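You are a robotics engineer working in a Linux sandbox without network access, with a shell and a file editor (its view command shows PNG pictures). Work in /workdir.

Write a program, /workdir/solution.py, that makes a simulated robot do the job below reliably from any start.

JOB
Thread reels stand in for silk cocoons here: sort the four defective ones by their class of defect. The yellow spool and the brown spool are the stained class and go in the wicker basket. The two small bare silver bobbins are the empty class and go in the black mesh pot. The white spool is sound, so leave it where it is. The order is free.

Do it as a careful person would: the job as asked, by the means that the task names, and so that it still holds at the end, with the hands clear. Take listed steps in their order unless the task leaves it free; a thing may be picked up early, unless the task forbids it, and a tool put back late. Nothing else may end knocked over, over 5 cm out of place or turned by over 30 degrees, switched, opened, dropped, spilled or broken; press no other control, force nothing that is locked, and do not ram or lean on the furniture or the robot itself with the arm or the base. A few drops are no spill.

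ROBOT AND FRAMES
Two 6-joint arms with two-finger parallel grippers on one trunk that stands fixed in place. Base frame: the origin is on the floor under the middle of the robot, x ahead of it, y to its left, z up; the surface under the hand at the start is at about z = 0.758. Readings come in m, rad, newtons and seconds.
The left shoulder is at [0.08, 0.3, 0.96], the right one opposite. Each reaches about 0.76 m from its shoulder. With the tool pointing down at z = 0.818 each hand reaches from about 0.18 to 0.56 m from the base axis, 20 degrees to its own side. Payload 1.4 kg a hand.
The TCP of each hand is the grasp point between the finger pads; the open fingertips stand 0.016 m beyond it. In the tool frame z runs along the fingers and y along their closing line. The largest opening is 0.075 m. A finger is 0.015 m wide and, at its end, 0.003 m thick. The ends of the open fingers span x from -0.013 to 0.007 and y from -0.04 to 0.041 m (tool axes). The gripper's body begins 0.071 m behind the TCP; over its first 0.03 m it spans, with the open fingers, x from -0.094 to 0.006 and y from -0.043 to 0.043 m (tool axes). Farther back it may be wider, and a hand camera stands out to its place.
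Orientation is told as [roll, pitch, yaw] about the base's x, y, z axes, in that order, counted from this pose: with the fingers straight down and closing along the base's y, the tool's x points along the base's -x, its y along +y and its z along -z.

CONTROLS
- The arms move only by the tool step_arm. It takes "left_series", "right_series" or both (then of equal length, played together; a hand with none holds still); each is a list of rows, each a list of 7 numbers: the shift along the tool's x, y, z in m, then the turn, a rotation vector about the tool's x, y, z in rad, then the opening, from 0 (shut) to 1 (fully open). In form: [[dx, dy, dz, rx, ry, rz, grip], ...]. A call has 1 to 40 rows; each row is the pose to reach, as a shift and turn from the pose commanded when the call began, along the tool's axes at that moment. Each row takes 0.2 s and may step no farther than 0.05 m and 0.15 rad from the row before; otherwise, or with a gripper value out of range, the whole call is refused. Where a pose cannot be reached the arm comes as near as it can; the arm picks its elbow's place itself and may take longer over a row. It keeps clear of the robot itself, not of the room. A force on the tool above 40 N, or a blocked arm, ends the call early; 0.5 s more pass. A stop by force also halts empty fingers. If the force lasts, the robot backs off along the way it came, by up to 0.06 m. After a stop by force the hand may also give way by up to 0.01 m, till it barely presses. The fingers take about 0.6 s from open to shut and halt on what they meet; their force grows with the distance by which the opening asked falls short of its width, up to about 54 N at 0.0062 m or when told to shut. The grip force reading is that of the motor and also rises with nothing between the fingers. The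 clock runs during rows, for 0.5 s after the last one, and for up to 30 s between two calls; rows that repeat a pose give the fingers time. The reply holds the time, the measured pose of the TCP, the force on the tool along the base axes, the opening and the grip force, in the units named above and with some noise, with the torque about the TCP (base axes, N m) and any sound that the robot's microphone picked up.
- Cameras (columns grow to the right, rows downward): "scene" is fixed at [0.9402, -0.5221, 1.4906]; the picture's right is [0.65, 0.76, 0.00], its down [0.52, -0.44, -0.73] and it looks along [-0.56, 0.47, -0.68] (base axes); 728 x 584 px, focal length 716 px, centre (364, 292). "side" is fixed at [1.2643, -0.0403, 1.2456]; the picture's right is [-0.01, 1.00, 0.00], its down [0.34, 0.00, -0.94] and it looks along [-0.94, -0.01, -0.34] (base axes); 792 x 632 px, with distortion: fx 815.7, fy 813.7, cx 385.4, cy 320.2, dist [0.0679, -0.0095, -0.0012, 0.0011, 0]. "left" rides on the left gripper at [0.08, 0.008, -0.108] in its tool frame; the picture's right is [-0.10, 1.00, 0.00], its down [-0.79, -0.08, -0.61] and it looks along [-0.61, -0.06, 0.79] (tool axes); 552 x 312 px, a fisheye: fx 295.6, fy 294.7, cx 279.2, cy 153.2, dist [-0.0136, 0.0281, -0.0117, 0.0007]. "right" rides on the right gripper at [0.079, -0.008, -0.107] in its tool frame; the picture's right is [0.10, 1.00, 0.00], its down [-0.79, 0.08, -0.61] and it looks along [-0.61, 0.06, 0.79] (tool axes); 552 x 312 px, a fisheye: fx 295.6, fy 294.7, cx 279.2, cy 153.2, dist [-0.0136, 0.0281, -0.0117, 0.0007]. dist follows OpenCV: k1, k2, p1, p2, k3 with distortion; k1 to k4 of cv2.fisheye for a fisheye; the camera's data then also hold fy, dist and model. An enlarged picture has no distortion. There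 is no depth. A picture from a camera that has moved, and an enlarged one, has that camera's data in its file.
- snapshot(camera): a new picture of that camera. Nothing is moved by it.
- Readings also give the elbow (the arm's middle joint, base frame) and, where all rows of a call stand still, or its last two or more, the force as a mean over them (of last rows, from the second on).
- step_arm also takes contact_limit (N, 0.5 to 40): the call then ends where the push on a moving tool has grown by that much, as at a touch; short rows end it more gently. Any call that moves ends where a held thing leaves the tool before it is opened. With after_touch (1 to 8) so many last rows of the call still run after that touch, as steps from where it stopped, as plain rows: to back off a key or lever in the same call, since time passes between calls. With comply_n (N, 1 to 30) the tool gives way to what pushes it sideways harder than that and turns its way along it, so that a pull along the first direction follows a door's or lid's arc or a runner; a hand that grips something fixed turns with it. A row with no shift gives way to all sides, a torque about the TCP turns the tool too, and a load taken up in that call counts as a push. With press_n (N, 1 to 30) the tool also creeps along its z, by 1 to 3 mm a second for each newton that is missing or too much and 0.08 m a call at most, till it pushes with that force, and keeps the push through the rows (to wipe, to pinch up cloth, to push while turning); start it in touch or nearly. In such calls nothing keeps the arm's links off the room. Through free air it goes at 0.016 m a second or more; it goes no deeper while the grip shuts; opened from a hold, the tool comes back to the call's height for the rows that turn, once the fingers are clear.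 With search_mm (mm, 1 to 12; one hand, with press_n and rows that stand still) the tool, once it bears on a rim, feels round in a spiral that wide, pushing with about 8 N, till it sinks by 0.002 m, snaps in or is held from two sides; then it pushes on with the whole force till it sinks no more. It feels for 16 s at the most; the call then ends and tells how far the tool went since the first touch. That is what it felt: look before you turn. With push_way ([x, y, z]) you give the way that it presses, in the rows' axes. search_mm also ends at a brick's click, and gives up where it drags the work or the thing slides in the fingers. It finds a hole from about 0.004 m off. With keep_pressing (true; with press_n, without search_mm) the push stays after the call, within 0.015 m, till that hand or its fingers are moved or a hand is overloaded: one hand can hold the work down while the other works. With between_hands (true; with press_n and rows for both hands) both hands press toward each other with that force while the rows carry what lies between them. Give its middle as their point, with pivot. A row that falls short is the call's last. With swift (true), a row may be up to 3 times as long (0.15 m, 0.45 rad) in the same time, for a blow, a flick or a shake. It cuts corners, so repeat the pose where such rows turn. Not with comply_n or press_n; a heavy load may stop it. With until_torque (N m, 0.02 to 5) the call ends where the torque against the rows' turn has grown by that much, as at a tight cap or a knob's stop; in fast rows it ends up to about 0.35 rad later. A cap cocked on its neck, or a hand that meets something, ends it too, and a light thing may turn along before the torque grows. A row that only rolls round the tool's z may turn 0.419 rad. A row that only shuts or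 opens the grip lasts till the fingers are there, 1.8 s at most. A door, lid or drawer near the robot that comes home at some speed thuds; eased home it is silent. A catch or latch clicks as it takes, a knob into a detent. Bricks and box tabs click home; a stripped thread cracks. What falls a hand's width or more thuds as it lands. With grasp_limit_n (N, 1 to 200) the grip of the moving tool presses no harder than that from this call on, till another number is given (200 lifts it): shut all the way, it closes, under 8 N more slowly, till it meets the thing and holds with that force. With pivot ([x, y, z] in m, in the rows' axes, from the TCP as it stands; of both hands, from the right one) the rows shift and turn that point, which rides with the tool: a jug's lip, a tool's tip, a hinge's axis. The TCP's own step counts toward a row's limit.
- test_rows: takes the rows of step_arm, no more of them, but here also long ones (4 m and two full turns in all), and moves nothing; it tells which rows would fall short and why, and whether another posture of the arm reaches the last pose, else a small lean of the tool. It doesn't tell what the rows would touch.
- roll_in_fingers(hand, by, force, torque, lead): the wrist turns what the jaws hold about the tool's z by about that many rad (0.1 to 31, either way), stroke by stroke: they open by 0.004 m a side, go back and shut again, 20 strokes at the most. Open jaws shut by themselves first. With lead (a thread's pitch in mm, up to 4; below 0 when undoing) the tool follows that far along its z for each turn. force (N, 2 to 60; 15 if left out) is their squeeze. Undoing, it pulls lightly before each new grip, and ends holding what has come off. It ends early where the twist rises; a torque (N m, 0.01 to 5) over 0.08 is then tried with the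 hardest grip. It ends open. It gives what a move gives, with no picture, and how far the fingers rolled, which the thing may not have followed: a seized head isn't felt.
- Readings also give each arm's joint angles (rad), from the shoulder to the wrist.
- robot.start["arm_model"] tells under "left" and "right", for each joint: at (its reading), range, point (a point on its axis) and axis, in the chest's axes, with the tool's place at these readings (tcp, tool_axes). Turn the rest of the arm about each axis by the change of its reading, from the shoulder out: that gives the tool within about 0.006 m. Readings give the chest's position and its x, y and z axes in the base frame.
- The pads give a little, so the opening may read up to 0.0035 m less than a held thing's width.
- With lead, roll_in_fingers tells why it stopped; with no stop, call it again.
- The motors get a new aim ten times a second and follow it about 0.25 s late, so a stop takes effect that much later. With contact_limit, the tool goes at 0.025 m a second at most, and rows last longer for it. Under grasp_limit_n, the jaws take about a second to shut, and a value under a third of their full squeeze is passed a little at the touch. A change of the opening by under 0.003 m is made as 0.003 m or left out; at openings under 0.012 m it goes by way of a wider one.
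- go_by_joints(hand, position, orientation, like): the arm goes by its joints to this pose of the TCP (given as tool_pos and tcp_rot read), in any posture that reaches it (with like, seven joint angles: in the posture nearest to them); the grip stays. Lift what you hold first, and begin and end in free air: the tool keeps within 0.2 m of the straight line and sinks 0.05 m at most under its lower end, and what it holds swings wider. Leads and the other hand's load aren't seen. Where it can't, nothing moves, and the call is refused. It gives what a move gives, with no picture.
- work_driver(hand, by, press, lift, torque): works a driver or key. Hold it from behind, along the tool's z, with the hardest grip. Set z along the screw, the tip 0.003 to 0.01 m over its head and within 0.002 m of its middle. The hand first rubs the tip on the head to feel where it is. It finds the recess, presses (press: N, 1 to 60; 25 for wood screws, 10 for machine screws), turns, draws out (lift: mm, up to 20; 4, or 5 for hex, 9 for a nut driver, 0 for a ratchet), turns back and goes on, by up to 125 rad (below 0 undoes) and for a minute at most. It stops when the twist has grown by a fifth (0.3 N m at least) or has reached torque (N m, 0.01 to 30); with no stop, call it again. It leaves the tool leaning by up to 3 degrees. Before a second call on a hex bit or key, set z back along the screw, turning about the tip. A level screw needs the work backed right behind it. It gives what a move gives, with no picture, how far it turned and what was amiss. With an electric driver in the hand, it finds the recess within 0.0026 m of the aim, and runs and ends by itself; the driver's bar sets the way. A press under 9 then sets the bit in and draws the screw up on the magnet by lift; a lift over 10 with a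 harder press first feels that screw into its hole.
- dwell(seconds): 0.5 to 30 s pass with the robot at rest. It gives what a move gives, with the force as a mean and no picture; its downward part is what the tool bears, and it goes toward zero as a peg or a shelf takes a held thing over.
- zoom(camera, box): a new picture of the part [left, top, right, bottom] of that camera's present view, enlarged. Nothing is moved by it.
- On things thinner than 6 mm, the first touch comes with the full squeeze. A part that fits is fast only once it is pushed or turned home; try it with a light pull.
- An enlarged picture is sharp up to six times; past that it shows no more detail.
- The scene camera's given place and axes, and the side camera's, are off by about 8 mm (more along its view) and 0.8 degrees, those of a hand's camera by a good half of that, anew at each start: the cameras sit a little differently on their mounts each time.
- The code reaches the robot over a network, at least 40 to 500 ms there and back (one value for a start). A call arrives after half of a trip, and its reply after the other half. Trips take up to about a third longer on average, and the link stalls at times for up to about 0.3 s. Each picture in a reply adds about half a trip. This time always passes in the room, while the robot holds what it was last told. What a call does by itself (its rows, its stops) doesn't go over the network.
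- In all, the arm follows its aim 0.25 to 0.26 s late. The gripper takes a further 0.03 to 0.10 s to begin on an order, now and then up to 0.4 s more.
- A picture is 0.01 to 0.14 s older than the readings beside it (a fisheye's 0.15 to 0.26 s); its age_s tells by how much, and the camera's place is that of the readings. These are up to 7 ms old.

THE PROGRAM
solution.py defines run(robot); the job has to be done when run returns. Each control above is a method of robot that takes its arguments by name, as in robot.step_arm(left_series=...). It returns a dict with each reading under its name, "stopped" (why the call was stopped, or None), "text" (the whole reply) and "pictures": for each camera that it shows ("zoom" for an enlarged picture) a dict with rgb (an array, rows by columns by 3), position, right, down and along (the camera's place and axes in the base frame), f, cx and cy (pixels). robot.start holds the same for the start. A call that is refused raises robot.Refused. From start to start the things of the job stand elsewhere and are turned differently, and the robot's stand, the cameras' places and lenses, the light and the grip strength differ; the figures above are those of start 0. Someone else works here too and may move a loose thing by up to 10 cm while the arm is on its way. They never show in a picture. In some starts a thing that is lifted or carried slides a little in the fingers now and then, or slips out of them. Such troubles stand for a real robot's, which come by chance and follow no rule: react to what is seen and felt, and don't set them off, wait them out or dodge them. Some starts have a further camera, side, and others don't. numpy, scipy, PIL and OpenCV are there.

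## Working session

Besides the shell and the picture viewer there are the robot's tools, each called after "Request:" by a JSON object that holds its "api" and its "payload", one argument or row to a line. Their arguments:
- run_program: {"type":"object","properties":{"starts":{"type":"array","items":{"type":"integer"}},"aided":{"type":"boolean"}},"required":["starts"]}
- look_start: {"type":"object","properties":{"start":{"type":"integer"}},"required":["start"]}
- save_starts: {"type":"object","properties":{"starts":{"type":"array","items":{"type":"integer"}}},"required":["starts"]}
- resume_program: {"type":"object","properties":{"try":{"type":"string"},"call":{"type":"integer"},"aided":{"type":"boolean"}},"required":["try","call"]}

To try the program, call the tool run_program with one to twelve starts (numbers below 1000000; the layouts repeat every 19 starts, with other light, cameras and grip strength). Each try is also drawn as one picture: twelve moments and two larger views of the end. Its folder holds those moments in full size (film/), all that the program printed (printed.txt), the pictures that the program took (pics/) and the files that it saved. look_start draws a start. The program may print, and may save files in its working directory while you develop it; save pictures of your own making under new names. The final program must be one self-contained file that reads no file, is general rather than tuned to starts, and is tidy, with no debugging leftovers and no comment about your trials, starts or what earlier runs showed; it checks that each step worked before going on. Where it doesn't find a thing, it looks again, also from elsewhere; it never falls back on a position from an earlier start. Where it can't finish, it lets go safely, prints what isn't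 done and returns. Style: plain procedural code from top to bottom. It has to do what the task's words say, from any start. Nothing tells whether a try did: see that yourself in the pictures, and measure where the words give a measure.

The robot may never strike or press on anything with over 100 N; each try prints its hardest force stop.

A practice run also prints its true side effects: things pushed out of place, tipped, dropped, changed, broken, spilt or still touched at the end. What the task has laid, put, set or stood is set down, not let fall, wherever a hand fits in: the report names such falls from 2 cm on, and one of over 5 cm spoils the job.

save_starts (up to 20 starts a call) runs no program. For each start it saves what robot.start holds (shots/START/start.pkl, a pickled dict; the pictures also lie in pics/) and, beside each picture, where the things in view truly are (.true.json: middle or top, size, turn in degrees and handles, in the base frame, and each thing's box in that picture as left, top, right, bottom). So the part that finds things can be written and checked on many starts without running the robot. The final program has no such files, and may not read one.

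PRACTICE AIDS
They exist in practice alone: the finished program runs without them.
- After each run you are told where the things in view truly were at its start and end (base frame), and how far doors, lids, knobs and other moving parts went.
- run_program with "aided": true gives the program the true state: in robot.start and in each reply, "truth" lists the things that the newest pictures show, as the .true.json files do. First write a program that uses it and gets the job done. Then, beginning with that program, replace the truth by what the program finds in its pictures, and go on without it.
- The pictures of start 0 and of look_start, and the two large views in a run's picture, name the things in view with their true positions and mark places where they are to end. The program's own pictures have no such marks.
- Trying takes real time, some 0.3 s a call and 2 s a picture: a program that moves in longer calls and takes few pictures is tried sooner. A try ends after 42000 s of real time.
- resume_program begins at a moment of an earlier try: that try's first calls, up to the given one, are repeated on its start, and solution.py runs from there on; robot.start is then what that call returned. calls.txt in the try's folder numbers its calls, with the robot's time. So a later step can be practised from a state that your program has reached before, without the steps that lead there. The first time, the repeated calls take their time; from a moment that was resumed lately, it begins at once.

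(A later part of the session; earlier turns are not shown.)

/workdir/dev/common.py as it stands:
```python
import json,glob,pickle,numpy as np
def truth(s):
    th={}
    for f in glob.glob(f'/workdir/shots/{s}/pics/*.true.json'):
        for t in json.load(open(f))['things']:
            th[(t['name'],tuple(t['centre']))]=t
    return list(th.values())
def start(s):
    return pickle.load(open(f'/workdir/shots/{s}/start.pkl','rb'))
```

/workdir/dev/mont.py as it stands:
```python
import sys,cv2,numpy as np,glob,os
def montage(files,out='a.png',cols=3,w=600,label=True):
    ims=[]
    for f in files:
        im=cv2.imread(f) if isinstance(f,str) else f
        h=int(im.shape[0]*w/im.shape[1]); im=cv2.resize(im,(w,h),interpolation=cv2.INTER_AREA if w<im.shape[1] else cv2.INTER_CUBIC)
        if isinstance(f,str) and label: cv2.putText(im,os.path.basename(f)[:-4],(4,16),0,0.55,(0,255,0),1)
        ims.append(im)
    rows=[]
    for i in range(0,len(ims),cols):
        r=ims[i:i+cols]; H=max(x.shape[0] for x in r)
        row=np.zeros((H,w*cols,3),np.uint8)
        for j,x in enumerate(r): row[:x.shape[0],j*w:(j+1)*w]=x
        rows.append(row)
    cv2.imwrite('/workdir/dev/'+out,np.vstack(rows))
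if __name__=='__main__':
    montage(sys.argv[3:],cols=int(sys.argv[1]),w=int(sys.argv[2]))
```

View /workdir/dev/a.png

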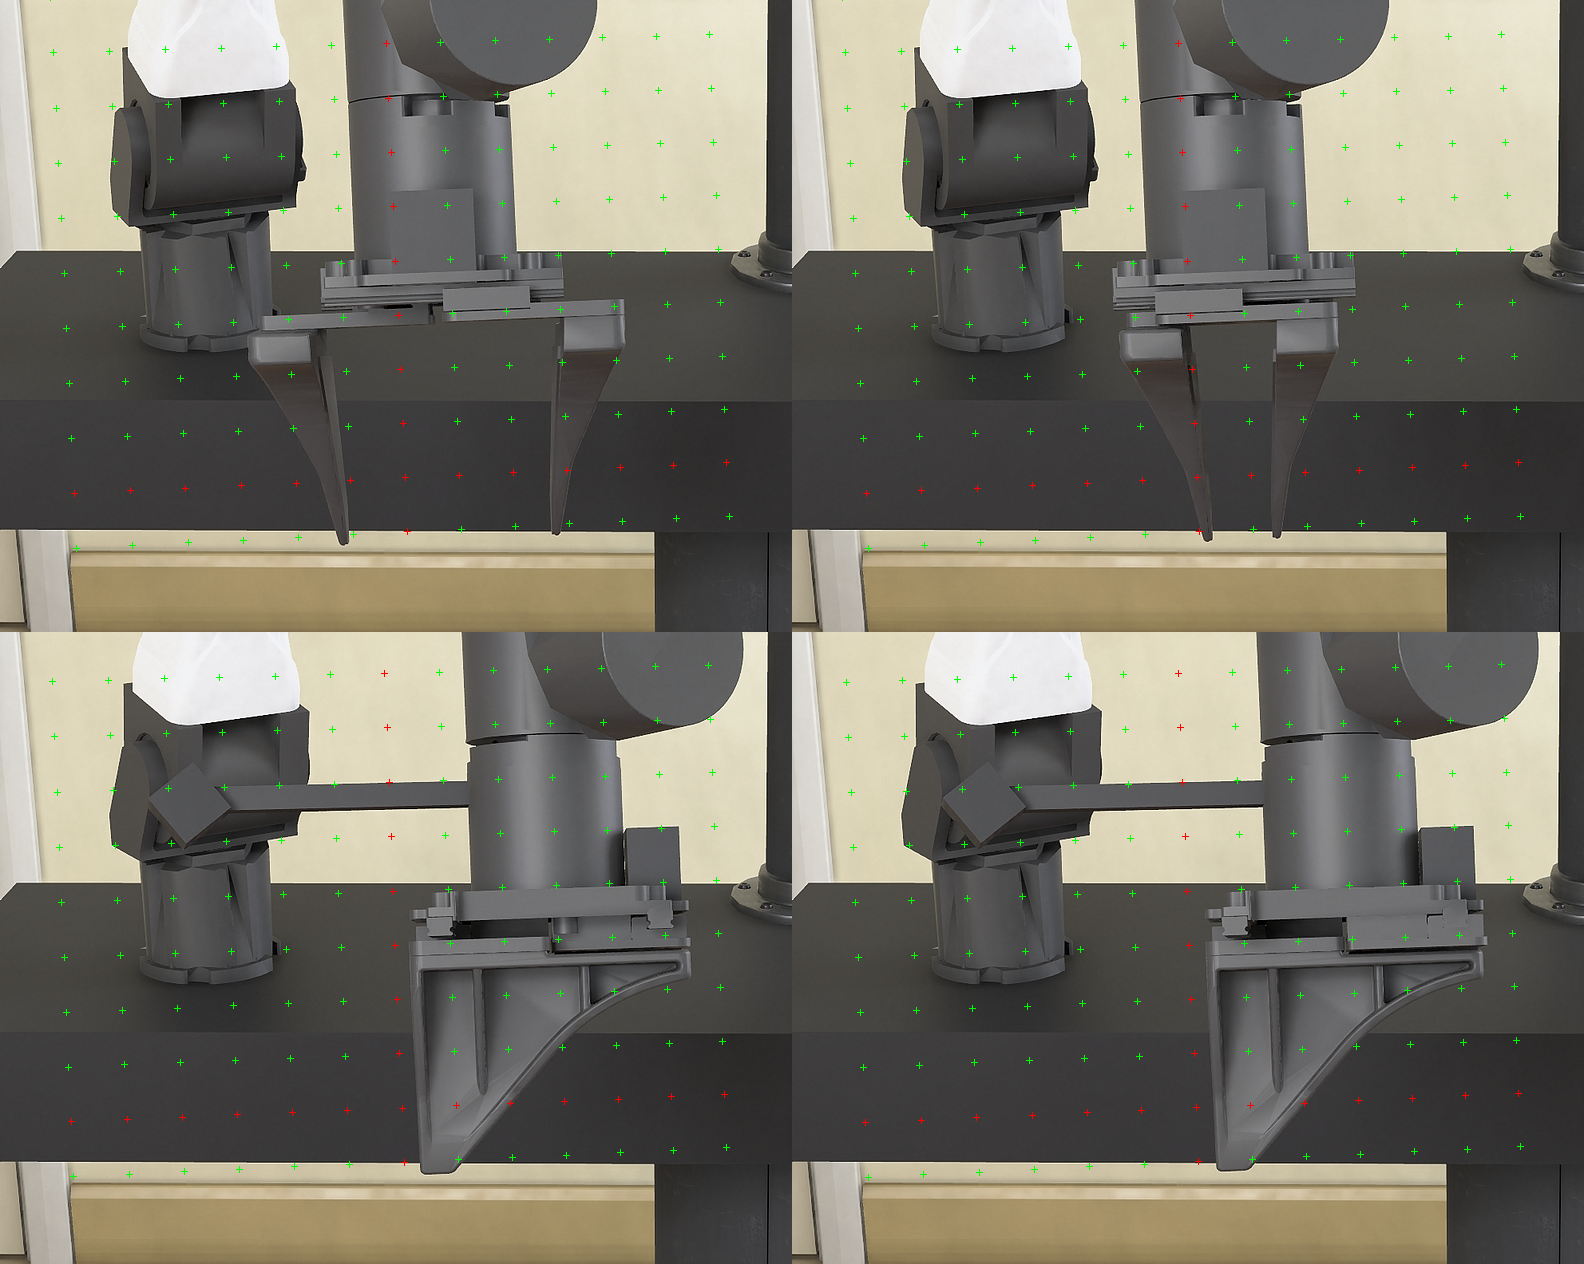

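View /workdir/dev/b.png

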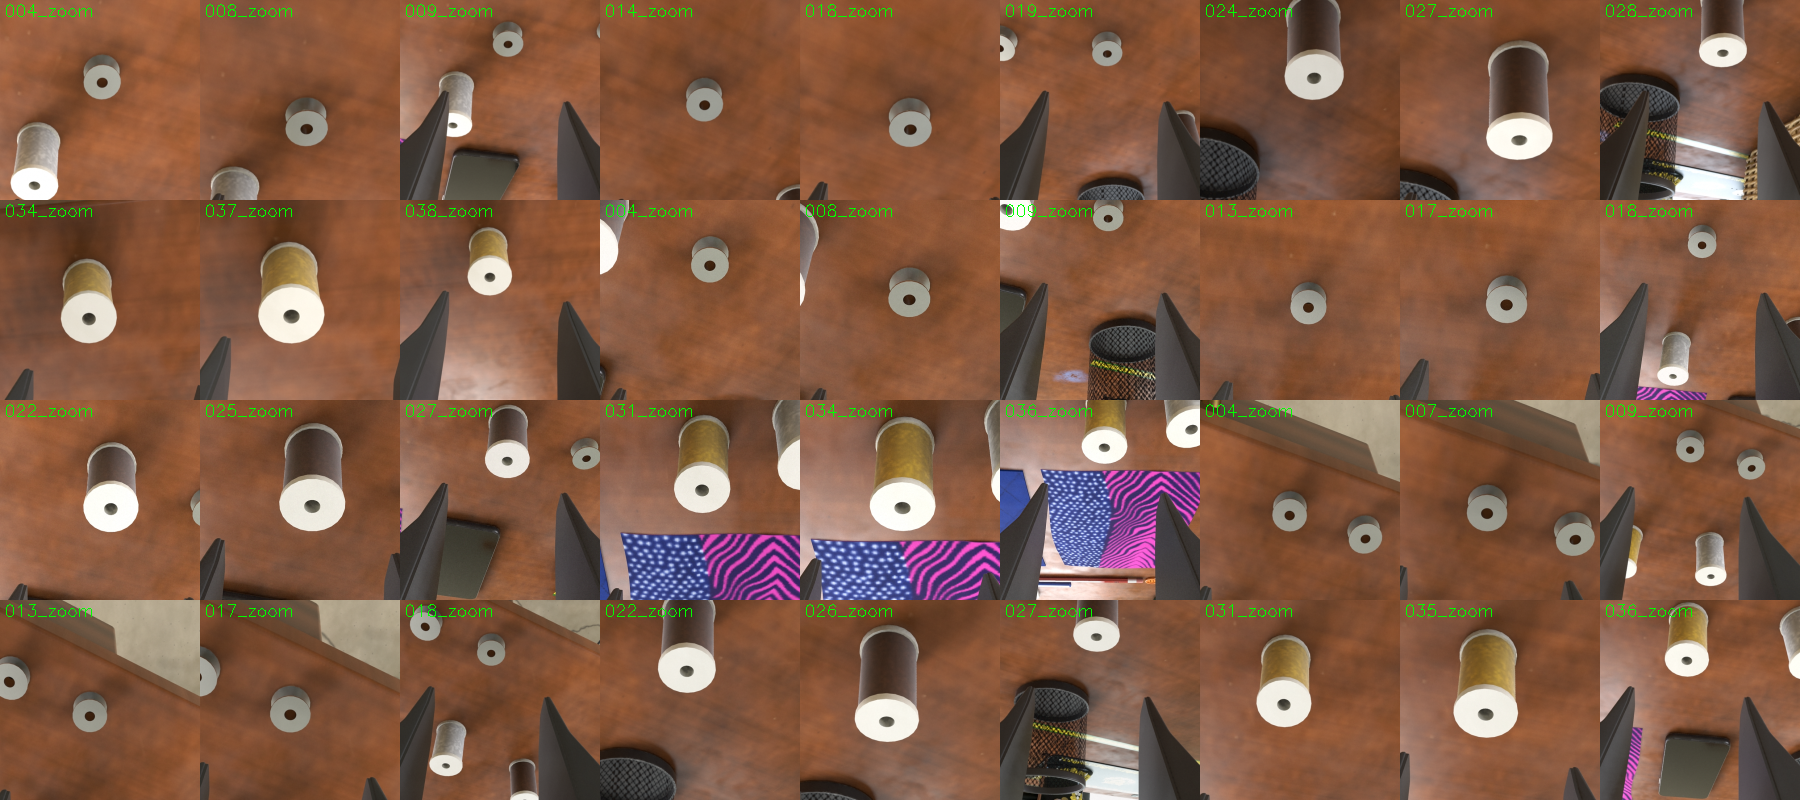

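```bash
cd /workdir/dev
mkdir -p src; cat > src/20_camera.py <<'EOF'


# ---------------------------------------------------------------- cameras

def unit(v):
    return v / (np.linalg.norm(v, axis=-1, keepdims=True) + 1e-12)


def turn(rotvec):
    return Rotation.from_rotvec(rotvec).as_matrix()


def camera_axes(pic):
    u, _, vt = np.linalg.svd(np.array([pic["right"], pic["down"], pic["along"]]).T)
    return u @ vt


def project(pic, points):
    """Pixel (column, row) of base-frame points."""
    x, y, z = np.moveaxis((points - pic["position"]) @ pic["axes"], -1, 0)
    if pic.get("model") == "fisheye":
        k = pic["dist"]
        r = np.hypot(x, y) + 1e-12
        t = np.arctan2(r, z)
        t2 = np.minimum(t * t, 2.5)
        s = t * (1 + t2 * (k[0] + t2 * (k[1] + t2 * (k[2] + t2 * k[3])))) / r
    else:
        s = 1 / np.maximum(z, 1e-3)
        if "dist" in pic:
            r2 = np.minimum((x * x + y * y) * s * s, 1.0)
            s = s * (1 + r2 * (pic["dist"][0] + r2 * pic["dist"][1]))
    return np.stack([pic["f"] * x * s + pic["cx"], pic.get("fy", pic["f"]) * y * s + pic["cy"]], -1)


def in_picture(pic, pixels, border=0):
    size = np.array(pic["rgb"].shape[1::-1])
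    return np.all((pixels >= border) & (pixels <= size - 1 - border), axis=-1)


def sample(image, pixels):
    """Interpolated image values at an array of pixels."""
    flat = pixels.reshape(-1, 2).astype(np.float32)
    count = len(flat)
    grid = np.pad(flat, ((0, 1024 - count % 1024), (0, 0))).reshape(-1, 1024, 2)
    values = cv2.remap(image, grid, None, cv2.INTER_LINEAR, borderMode=cv2.BORDER_REPLICATE)
    return values.reshape(-1, *image.shape[2:])[:count].reshape(pixels.shape[:-1] + image.shape[2:])


def fit_outline(pic, outline, start, spread, reach):
    """Moves a model's outline onto the picture's edges.

    outline(params) gives points, their outward directions and which of them are seen. spread is how far
    each parameter is expected to be off, reach how far (m) the first search for an edge goes.
    Returns the parameters and the share of the outline that lies on an edge.
    """
    image = cv2.GaussianBlur(np.sqrt(pic["rgb"].astype(np.float32)), (0, 0), 1.0)
    params, spread = np.array(start, float), np.array(spread, float)
    scale = pic["f"] / np.linalg.norm(outline(params)[0].mean(0) - pic["position"])
    for width in np.geomspace(max(reach * scale, 4.0), 3.0, 9):
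        points, tangents, seen = outline(params)
        pixels = project(pic, points)
        normals = unit(project(pic, points + 1e-4 * tangents) - pixels)[:, ::-1] * [1, -1]
        steps = np.arange(-np.ceil(width) - 1, np.ceil(width) + 1.5, 0.5)
        profile = sample(image, pixels[:, None] + steps[:, None] * normals[:, None])
        slope = np.linalg.norm(profile[:, 4:] - profile[:, :-4], axis=2)
        steps = steps[2:-2]
        best = np.argmax(slope * np.exp(-0.5 * (steps / width) ** 2), axis=1)
        near = np.abs(steps - steps[best, None]) <= 1.5
        shift = (slope ** 4 * near) @ steps / ((slope ** 4 * near).sum(1) + 1e-12)
        strength = slope[np.arange(len(best)), best]
        usable = seen & in_picture(pic, pixels, 2) & (strength > 0.5)
        edges = pixels + shift[:, None] * normals

        def misses(p):
            return np.sum((project(pic, outline(p)[0]) - edges) * normals, axis=1)

        for _ in range(3):
            miss = misses(params)
            slopes = np.array([(misses(params + 1e-3 * d) - miss) / 1e-3 for d in np.diag(spread)]).T
            noise = 0.3 * width
            weight = usable / (1 + (miss / noise) ** 2) ** 2 / noise ** 2 * 0.1
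            params -= spread * np.linalg.solve((slopes.T * weight) @ slopes + np.eye(len(params)),
                                               (slopes.T * weight) @ miss + (params - start) / spread)
    on_edge = usable & (np.abs(misses(params)) < max(1.0, 0.0004 * scale))
    return params, on_edge.sum() / max(seen.sum(), 1)
EOF
sed -i 's/their outward directions and which/their tangents and which/' src/20_camera.py
cat > t_fit.py <<'EOF'
import pickle,cv2,numpy as np,time
from scipy.spatial.transform import Rotation
exec(open('src/20_camera.py').read())
from mont import montage
np.set_printoptions(precision=2,suppress=True,linewidth=170)
def reel_outline(shape,centre,axis,eye):
    r,h,fl,core,hole=shape
    axis=axis*np.sign(axis@(eye-centre)); side=unit(np.cross(axis,eye-centre)); front=np.cross(side,axis)
    a=np.linspace(0,2*np.pi,48,endpoint=False)[:,None]
    out=np.cos(a)*front+np.sin(a)*side; tan=np.cos(a)*side-np.sin(a)*front
    facing=out@(eye-centre)>r
    top=centre+h/2*axis
    t=np.linspace(-0.42,0.42,10)[:,None]*h*axis
    d=front@(eye-centre); c=min(core/d,1); s=np.sqrt(1-c*c)
    P=[top+r*out-fl*axis*facing[:,None], top+hole*out[::3], centre-h/2*axis+r*out, centre+t+core*(c*front+s*side), centre+t+core*(c*front-s*side)]
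    T=np.vstack([tan,tan[::3],tan,np.tile(axis,(20,1))])
    far=np.vstack(P[2:]); k=((top-far)@axis)/((eye-far)@axis)
    clear=np.linalg.norm(far+k[:,None]*(eye-far)-top,axis=1)>r*1.12
    seen=np.r_[np.ones(64,bool),clear&np.r_[facing,np.full(20,core>0.8*r)]]
    return np.vstack(P),T,seen
ims=[]
for s in (16,9,11):
    log=pickle.load(open(f'../runs/005_start{s}/log.pkl','rb'))
    for k,r in log:
        if k=='move': last=r
        if k=='zoom' and r['tag'][1]!='tips':
            c=r['pictures']['zoom']; c['axes']=camera_axes(c); name,top=r['tag'][1]
            bob='bobbin' in name
            shape=np.array([.010,.012,.0008,.004,.003] if bob else [.014,.043,.0025,.0125,.0035])
            # crude start: best hole near predicted place
            f=c['rgb'].astype(np.float32); L=np.log(f.mean(2)+8); red=np.log((f[...,0]+8)/(f[...,1]+8))
            g=np.stack(np.meshgrid(np.arange(-.035,.035,.001),np.arange(-.035,.035,.001),[0.]),-1).reshape(-1,3)+top
            a=np.linspace(0,6.28,12,endpoint=False); ring=np.c_[np.cos(a),np.sin(a),0*a]
            u=project(c,g[:,None]+.65*shape[0]*ring); sc=(sample(L,u)-2*sample(red,u)).min(1)-sample(L,project(c,g[:,None]+.001*ring)).mean(1)-5*np.linalg.norm(g-top,axis=1)
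            c0=g[sc.argmax()]-[0,0,shape[1]/2]; eye=c['position']; v=unit(c0-eye); b1=unit(np.cross(v,[0,0,1])); B=np.array([v,b1,np.cross(v,b1)])
            def ol(p): return reel_outline(shape+np.r_[0,p[5:]],c0+p[:3]@B,unit(np.r_[p[3:5],1]),eye)
            t0=time.time(); p,sup=fit_outline(c,ol,np.zeros(9),[.012,.003,.003,.06,.06,3e-4,5e-4,5e-4,5e-4],0.003)
            print(s,name[:6],'sup %.2f'%sup,'err',(c0+p[:3]@B+[0,0,shape[1]/2]-top)*1e3,'axis',np.degrees(p[3:5]),'shape',(shape[1:]+p[5:])*1e3,'%.2fs'%(time.time()-t0))
            im=c['rgb'][...,::-1].copy(); P,_,seen=ol(p); U=project(c,P[seen])
            for u in U: cv2.circle(im,tuple(np.round(u).astype(int)),1,(0,255,0),-1)
            m=np.clip(U.mean(0),150,402).astype(int); ims.append(im[m[1]-150:m[1]+150,m[0]-150:m[0]+150])
montage(ims[1::4]+ims[6::8][:2],cols=4,w=300)
EOF
python3 t_fit.py
```

```text
16 empty  sup 0.99 err [8.92 4.35 5.38] axis [-2.21  0.99] shape [11.96  0.84  4.    2.98] 0.07s
16 empty  sup 1.00 err [7.03 5.73 5.21] axis [-2.02  1.26] shape [11.94  0.87  4.    2.98] 0.07s
16 empty  sup 0.99 err [8.41 6.83 5.28] axis [-2.32  0.81] shape [11.96  0.83  4.    2.99] 0.07s
16 empty  sup 1.00 err [6.28 8.29 5.21] axis [-2.17  1.03] shape [11.94  0.87  4.    2.98] 0.07s
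16 brown  sup 0.85 err [ 6.44 12.52  8.07] axis [-2.76  0.11] shape [43.    2.74 12.87  3.38] 0.06s
16 brown  sup 0.85 err [ 4.54 13.04  8.02] axis [-3.04  0.21] shape [43.03  2.82 12.64  3.39] 0.07s
16 yellow sup 0.78 err [ 5.41 -7.07  1.94] axis [-1.14  1.72] shape [43.    2.61 12.47  3.41] 0.07s
16 yellow sup 0.97 err [ 4.65 -5.37  1.66] axis [-1.48  2.94] shape [42.99  2.65 12.74  3.41] 0.07s
9 empty  sup 1.00 err [ 0.16  6.17 -1.19] axis [-0.09 -0.38] shape [11.94  0.74  4.    3.01] 0.07s
9 empty  sup 1.00 err [-0.33  5.06 -1.34] axis [ 0.08 -0.19] shape [11.92  0.78  4.    2.99] 0.07s
9 empty  sup 0.98 err [-0.39  4.49 -1.29] axis [-0.27 -0.64] shape [11.97  0.71  4.    3.01] 0.07s
9 empty  sup 1.00 err [-0.38  3.15 -2.24] axis [-0.01 -0.56] shape [11.95  0.7   4.    3.01] 0.07s
9 brown  sup 0.87 err [ 0.07  6.14 -2.96] axis [-0.16 -0.79] shape [43.    2.61 12.56  3.42] 0.07s
9 brown  sup 0.91 err [ 0.24  5.79 -2.62] axis [-0.14 -0.73] shape [43.    2.68 12.63  3.43] 0.06s
9 yellow sup 0.92 err [ 3.07  1.36 -3.39] axis [-0.35  0.04] shape [43.01  2.67 12.51  3.45] 0.07s
9 yellow sup 0.94 err [ 3.01  1.32 -2.76] axis [-0.33  0.04] shape [43.03  2.74 12.59  3.45] 0.06s
11 empty  sup 0.99 err [ 8.07 -3.65 -2.78] axis [-0.66  0.27] shape [11.96  0.72  4.    2.97] 0.06s
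11 empty  sup 1.00 err [ 7.83 -4.07 -3.41] axis [-0.55  0.28] shape [11.95  0.73  4.    2.99] 0.06s
11 empty  sup 0.98 err [ 8.47 -2.43 -2.57] axis [-0.82  0.07] shape [11.96  0.73  4.    2.97] 0.06s
11 empty  sup 1.00 err [ 8.01 -1.52 -3.02] axis [-0.59  0.21] shape [11.95  0.72  4.    2.97] 0.06s
11 brown  sup 0.82 err [11.81 -0.22 -0.67] axis [-1.05  0.58] shape [43.    2.67 12.92  3.39] 0.06s
11 brown  sup 0.85 err [11.73  0.32 -1.3 ] axis [-1.48  0.57] shape [43.01  2.74 12.61  3.39] 0.06s
11 yellow sup 0.86 err [10.35 -5.64 -4.23] axis [-0.99  0.87] shape [43.    2.63 12.56  3.41] 0.07s
11 yellow sup 0.87 err [ 9.74 -4.65 -3.88] axis [-1.02  0.88] shape [43.01  2.71 12.54  3.42] 0.06s
```

View /workdir/dev/a.png

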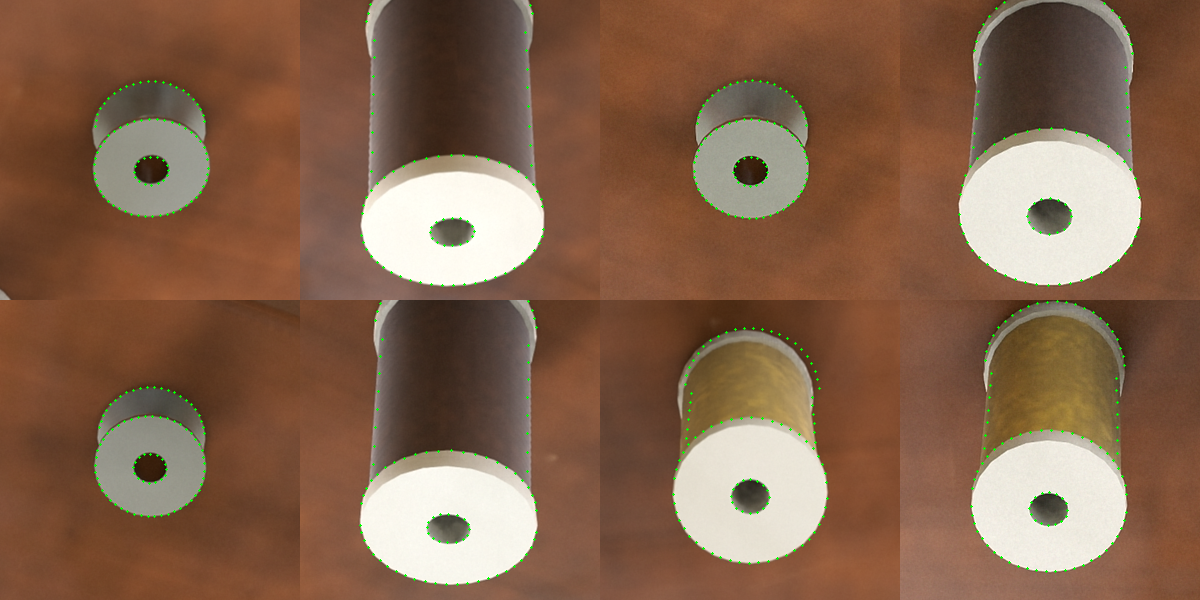

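```bash
cd /workdir/dev; cat > t_tip.py <<'EOF'
import pickle,cv2,numpy as np,time
from scipy.spatial.transform import Rotation
exec(open('src/20_camera.py').read())
from mont import montage
from common import start
np.set_printoptions(precision=2,suppress=True,linewidth=170)
D=np.diag([-1.,1,-1])
CORN=np.array([[-0.046,0,-0.030],[-0.0065,0,0.016],[0.0065,0,0.016],[0.0065,0.003,0.016],[0.007,0.007,-0.012],[0.007,0.022,-0.05]])
log=pickle.load(open(f'../runs/005_start9/log.pkl','rb')); ims=[]
for k,r in log:
    if k=='move': last=r
    if k=='zoom' and r['tag'][1]=='tips':
        c=r['pictures']['zoom']; c['axes']=camera_axes(c)
        p=np.array(last['right_tool_pos']); R=Rotation.from_euler('xyz',last['right_tcp_rot']).as_matrix()@D; w=last['right_grip_width']
        print(w,(c['position']-p)@R*1e3)
        im=cv2.resize((255*(c['rgb'][...,::-1]/255.)**0.6).astype(np.uint8),None,fx=2,fy=2,interpolation=cv2.INTER_CUBIC)
        for sg in (-1,1):
            U=project(c,p+((CORN+[0,w/2,0])*[1,sg,1])@R.T)*2+0.5
            cv2.polylines(im,[np.round(U).astype(np.int32)],False,(0,255,0),1)
        ims.append(im[380:])
cv2.imwrite('a.png',ims[2])
for s in range(6):
    st=start(s)
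    for h in('left','right'):
        c=st['pictures'][h];p=np.array(st[h+'_tool_pos']); R=Rotation.from_euler('xyz',st[h+'_tcp_rot']).as_matrix()@D
        print(s,h,(c['position']-p)@R*1e3,np.array(c['along'])@R,c['f'],c['rgb'].shape)
EOF
python3 t_tip.py
```

```text
0.0529 [  80.28   -7.84 -107.79]
0.0529 [  80.05   -8.17 -107.6 ]
0.0529 [  80.17   -8.07 -107.84]
0.0529 [  80.01   -8.15 -107.94]
0 left [  79.34    7.94 -108.26] [-0.61 -0.06  0.79] 295.6 (312, 552, 3)
0 right [  78.49   -6.67 -106.18] [-0.61  0.06  0.79] 295.6 (312, 552, 3)
1 left [  82.08    8.03 -105.99] [-0.61 -0.06  0.79] 295.6 (312, 552, 3)
1 right [  80.13   -7.59 -107.39] [-0.61  0.06  0.79] 295.6 (312, 552, 3)
2 left [  80.06    7.51 -108.18] [-0.61 -0.06  0.79] 295.6 (312, 552, 3)
2 right [  79.01   -8.   -107.47] [-0.61  0.06  0.79] 295.6 (312, 552, 3)
3 left [  80.31    7.8  -108.33] [-0.61 -0.06  0.79] 295.6 (312, 552, 3)
3 right [  79.59   -8.47 -107.4 ] [-0.61  0.06  0.79] 295.6 (312, 552, 3)
4 left [  80.25    6.95 -108.11] [-0.61 -0.06  0.79] 295.6 (312, 552, 3)
4 right [  79.21   -7.72 -107.51] [-0.61  0.06  0.79] 295.6 (312, 552, 3)
5 left [  77.96    7.86 -106.97] [-0.61 -0.06  0.79] 295.6 (312, 552, 3)
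5 right [  79.85   -7.25 -107.61] [-0.61  0.06  0.79] 295.6 (312, 552, 3)
```

View /workdir/dev/a.png

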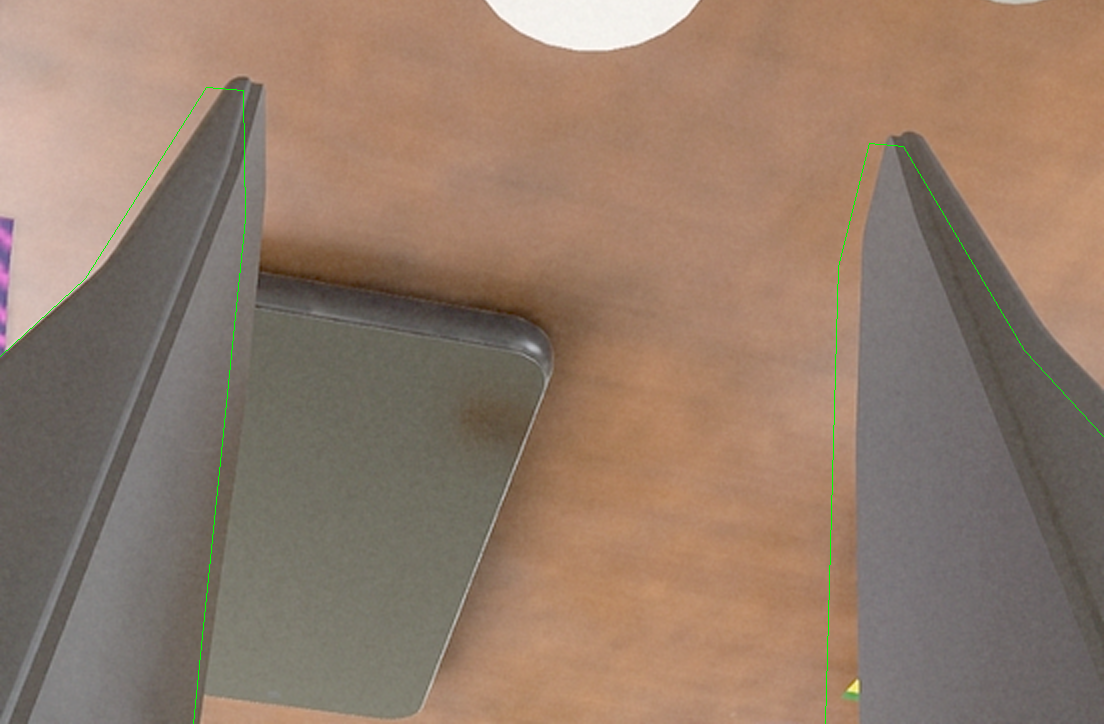

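```bash
cd /workdir/dev; cat > t_tip.py <<'EOF'
import pickle,cv2,numpy as np,time
from scipy.spatial.transform import Rotation
exec(open('src/20_camera.py').read())
from common import start
np.set_printoptions(precision=2,suppress=True,linewidth=170)
D=np.diag([-1.,1,-1])
CORN=np.array([[-0.025,0,-0.005],[-0.0055,0,0.016],[0.0065,0,0.016],[0.0065,0.0025,0.016],[0.007,0.008,-0.012],[0.007,0.014,-0.028]])
def finger(C,w):
    P=[];T=[]
    for sg in(-1,1):
        K=(C+[0,w/2,0])*[1,sg,1]
        for a,b,n in zip(K[:-1],K[1:],(10,5,3,12,6)):
            t=((np.arange(n)+1)/(n+1))[:,None]; P.append(a+t*(b-a)); T.append(np.tile(unit(b-a),(n,1)))
    return np.vstack(P),np.vstack(T)
def shaped(q):
    C=CORN.copy(); C[0,1]+=q[0]; C[1,0]+=q[1]; C[2,1]+=q[2]; C[3,1]+=q[3]; C[4,1]+=q[4]; C[4,2]+=q[5]; C[5,1]+=q[6]; return C
Q=[]
for s in (16,9,11):
  for k,r in pickle.load(open(f'../runs/005_start{s}/log.pkl','rb')):
    if k=='move': last=r
    if k=='zoom' and r['tag'][1]=='tips':
        c=r['pictures']['zoom']; c['axes']=camera_axes(c)
        p=np.array(last['right_tool_pos']); R=Rotation.from_euler('xyz',last['right_tcp_rot']).as_matrix()@D; w=last['right_grip_width']
        def ol(x):
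            P,T=finger(shaped(x[3:]),w); return p+(P+x[:3])@R.T,T@R.T,np.ones(len(P),bool)
        x,sup=fit_outline(c,ol,np.zeros(10),[.004]*3+[.0007]*5+[.002,.001],0.005); Q.append(x)
        print(s,'%.2f'%sup,x*1e3)
C=shaped(np.median(Q,0)[3:]); print(C*1e3)
X=[]
for s in range(19):
    st=start(s)
    for h in('left','right'):
        c=st['pictures'][h];c['axes']=camera_axes(c);p=np.array(st[h+'_tool_pos']); R=Rotation.from_euler('xyz',st[h+'_tcp_rot']).as_matrix()@D
        c['position']=p+R@[0.08,0.008 if h=='left' else -0.008,-0.108]
        P,T=finger(C,st[h+'_grip_width'])
        x,sup=fit_outline(c,lambda x:(p+(P+x)@R.T,T@R.T,np.ones(len(P),bool)),np.zeros(3),[.004]*3,0.006)
        X.append([*x*1e3,sup])
X=np.array(X); print(X.T); g=X[:,3]>0.7; print(X[g].mean(0),X[g].std(0),g.sum())
EOF
python3 t_tip.py
```

```text
16 0.90 [-1.59  3.46 -3.29  0.31  0.07 -0.05  0.07 -0.23 -0.06  0.22]
16 0.88 [-1.37  3.19 -3.    0.31  0.07 -0.03  0.05 -0.28 -0.2   0.23]
16 0.79 [ 0.48  2.83 -2.01 -0.05 -0.01  0.21  0.13 -0.11 -0.24  0.02]
16 0.90 [-1.93  2.48 -2.77  0.3   0.06 -0.03  0.06 -0.28 -0.21  0.22]
9 0.89 [ 0.54  2.01  0.73  0.11  0.03 -0.08  0.06 -0.26 -0.27  0.15]
9 0.90 [ 0.56  1.66  0.83  0.24  0.06 -0.08  0.13 -0.39 -0.31  0.15]
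9 0.88 [ 0.78  1.69  0.71  0.3   0.05 -0.08  0.14 -0.37 -0.45  0.13]
9 0.85 [ 0.51  1.66  0.38  0.16  0.05 -0.1   0.21 -0.29 -0.29  0.18]
11 0.22 [ 2.4  -1.36  1.06 -0.09 -0.01  0.02  0.2  -0.05 -0.09 -0.01]
11 0.28 [ 0.74 -2.75  0.22  0.03 -0.   -0.01  0.13 -0.1  -0.18 -0.01]
11 0.32 [-1.4  -0.11 -0.48 -0.   -0.    0.09 -0.07 -0.1  -0.16  0.  ]
11 0.25 [ 1.45 -1.81  0.37  0.06  0.01 -0.02  0.16 -0.1  -0.18 -0.  ]
[[-25.     0.14  -5.  ]
 [ -5.46   0.    16.  ]
 [  6.5   -0.03  16.  ]
 [  6.5    2.63  16.  ]
 [  7.     7.76 -12.21]
 [  7.    14.14 -28.  ]]
[[ 1.64 -2.82 -0.01  3.95  3.24 -1.12  0.82 -2.69  2.39 -1.51 -1.88  1.38 -0.26 -0.74 -1.27 -3.29  1.    1.8  -0.94  0.28  3.26  5.43  1.16 -3.57  2.98 -4.1  -1.09
  -1.56 -4.17 -3.34 -2.09 -5.8   2.33 -1.57  6.41 -0.67  0.33 -0.77]
 [ 1.49  0.43 -0.86  5.01 -4.79 -2.24  3.45  1.92 -0.52 -2.44 -0.8  -1.92  2.92 -0.13 -1.1   0.75  2.07 -1.85 -0.8   1.56  0.51  0.06 -2.02 -5.32  0.21 -2.82  2.8
  -0.68 -1.33  0.73 -2.64 -2.88  4.01  2.49 -1.04  1.44 -1.53 -0.13]
 [-2.87 -1.16  0.08 -2.17  2.71 -2.85 -4.51 -4.34  1.55  4.12 -0.84 -2.25  1.46  0.22  2.66  3.93  2.71 -3.6  -1.64  0.56 -0.95 -1.23  1.73  2.49 -3.61 -0.64 -1.13
  -0.8   3.23  3.55  1.88  3.18  0.48 -3.49 -1.81 -0.52  0.35  0.54]
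 [ 0.9   0.5   0.32  0.96  0.93  0.92  0.96  0.9   0.28  0.58  0.32  0.96  0.54  0.17  0.79  1.    0.88  0.94  0.97  1.    0.94  0.93  0.88  1.    0.93  0.97  0.65
   0.14  0.6   0.89  0.44  0.97  0.97  0.96  0.78  0.33  0.54  0.26]]
[ 0.33 -0.11 -0.5   0.93] [3.09 2.58 2.71 0.06] 24
```

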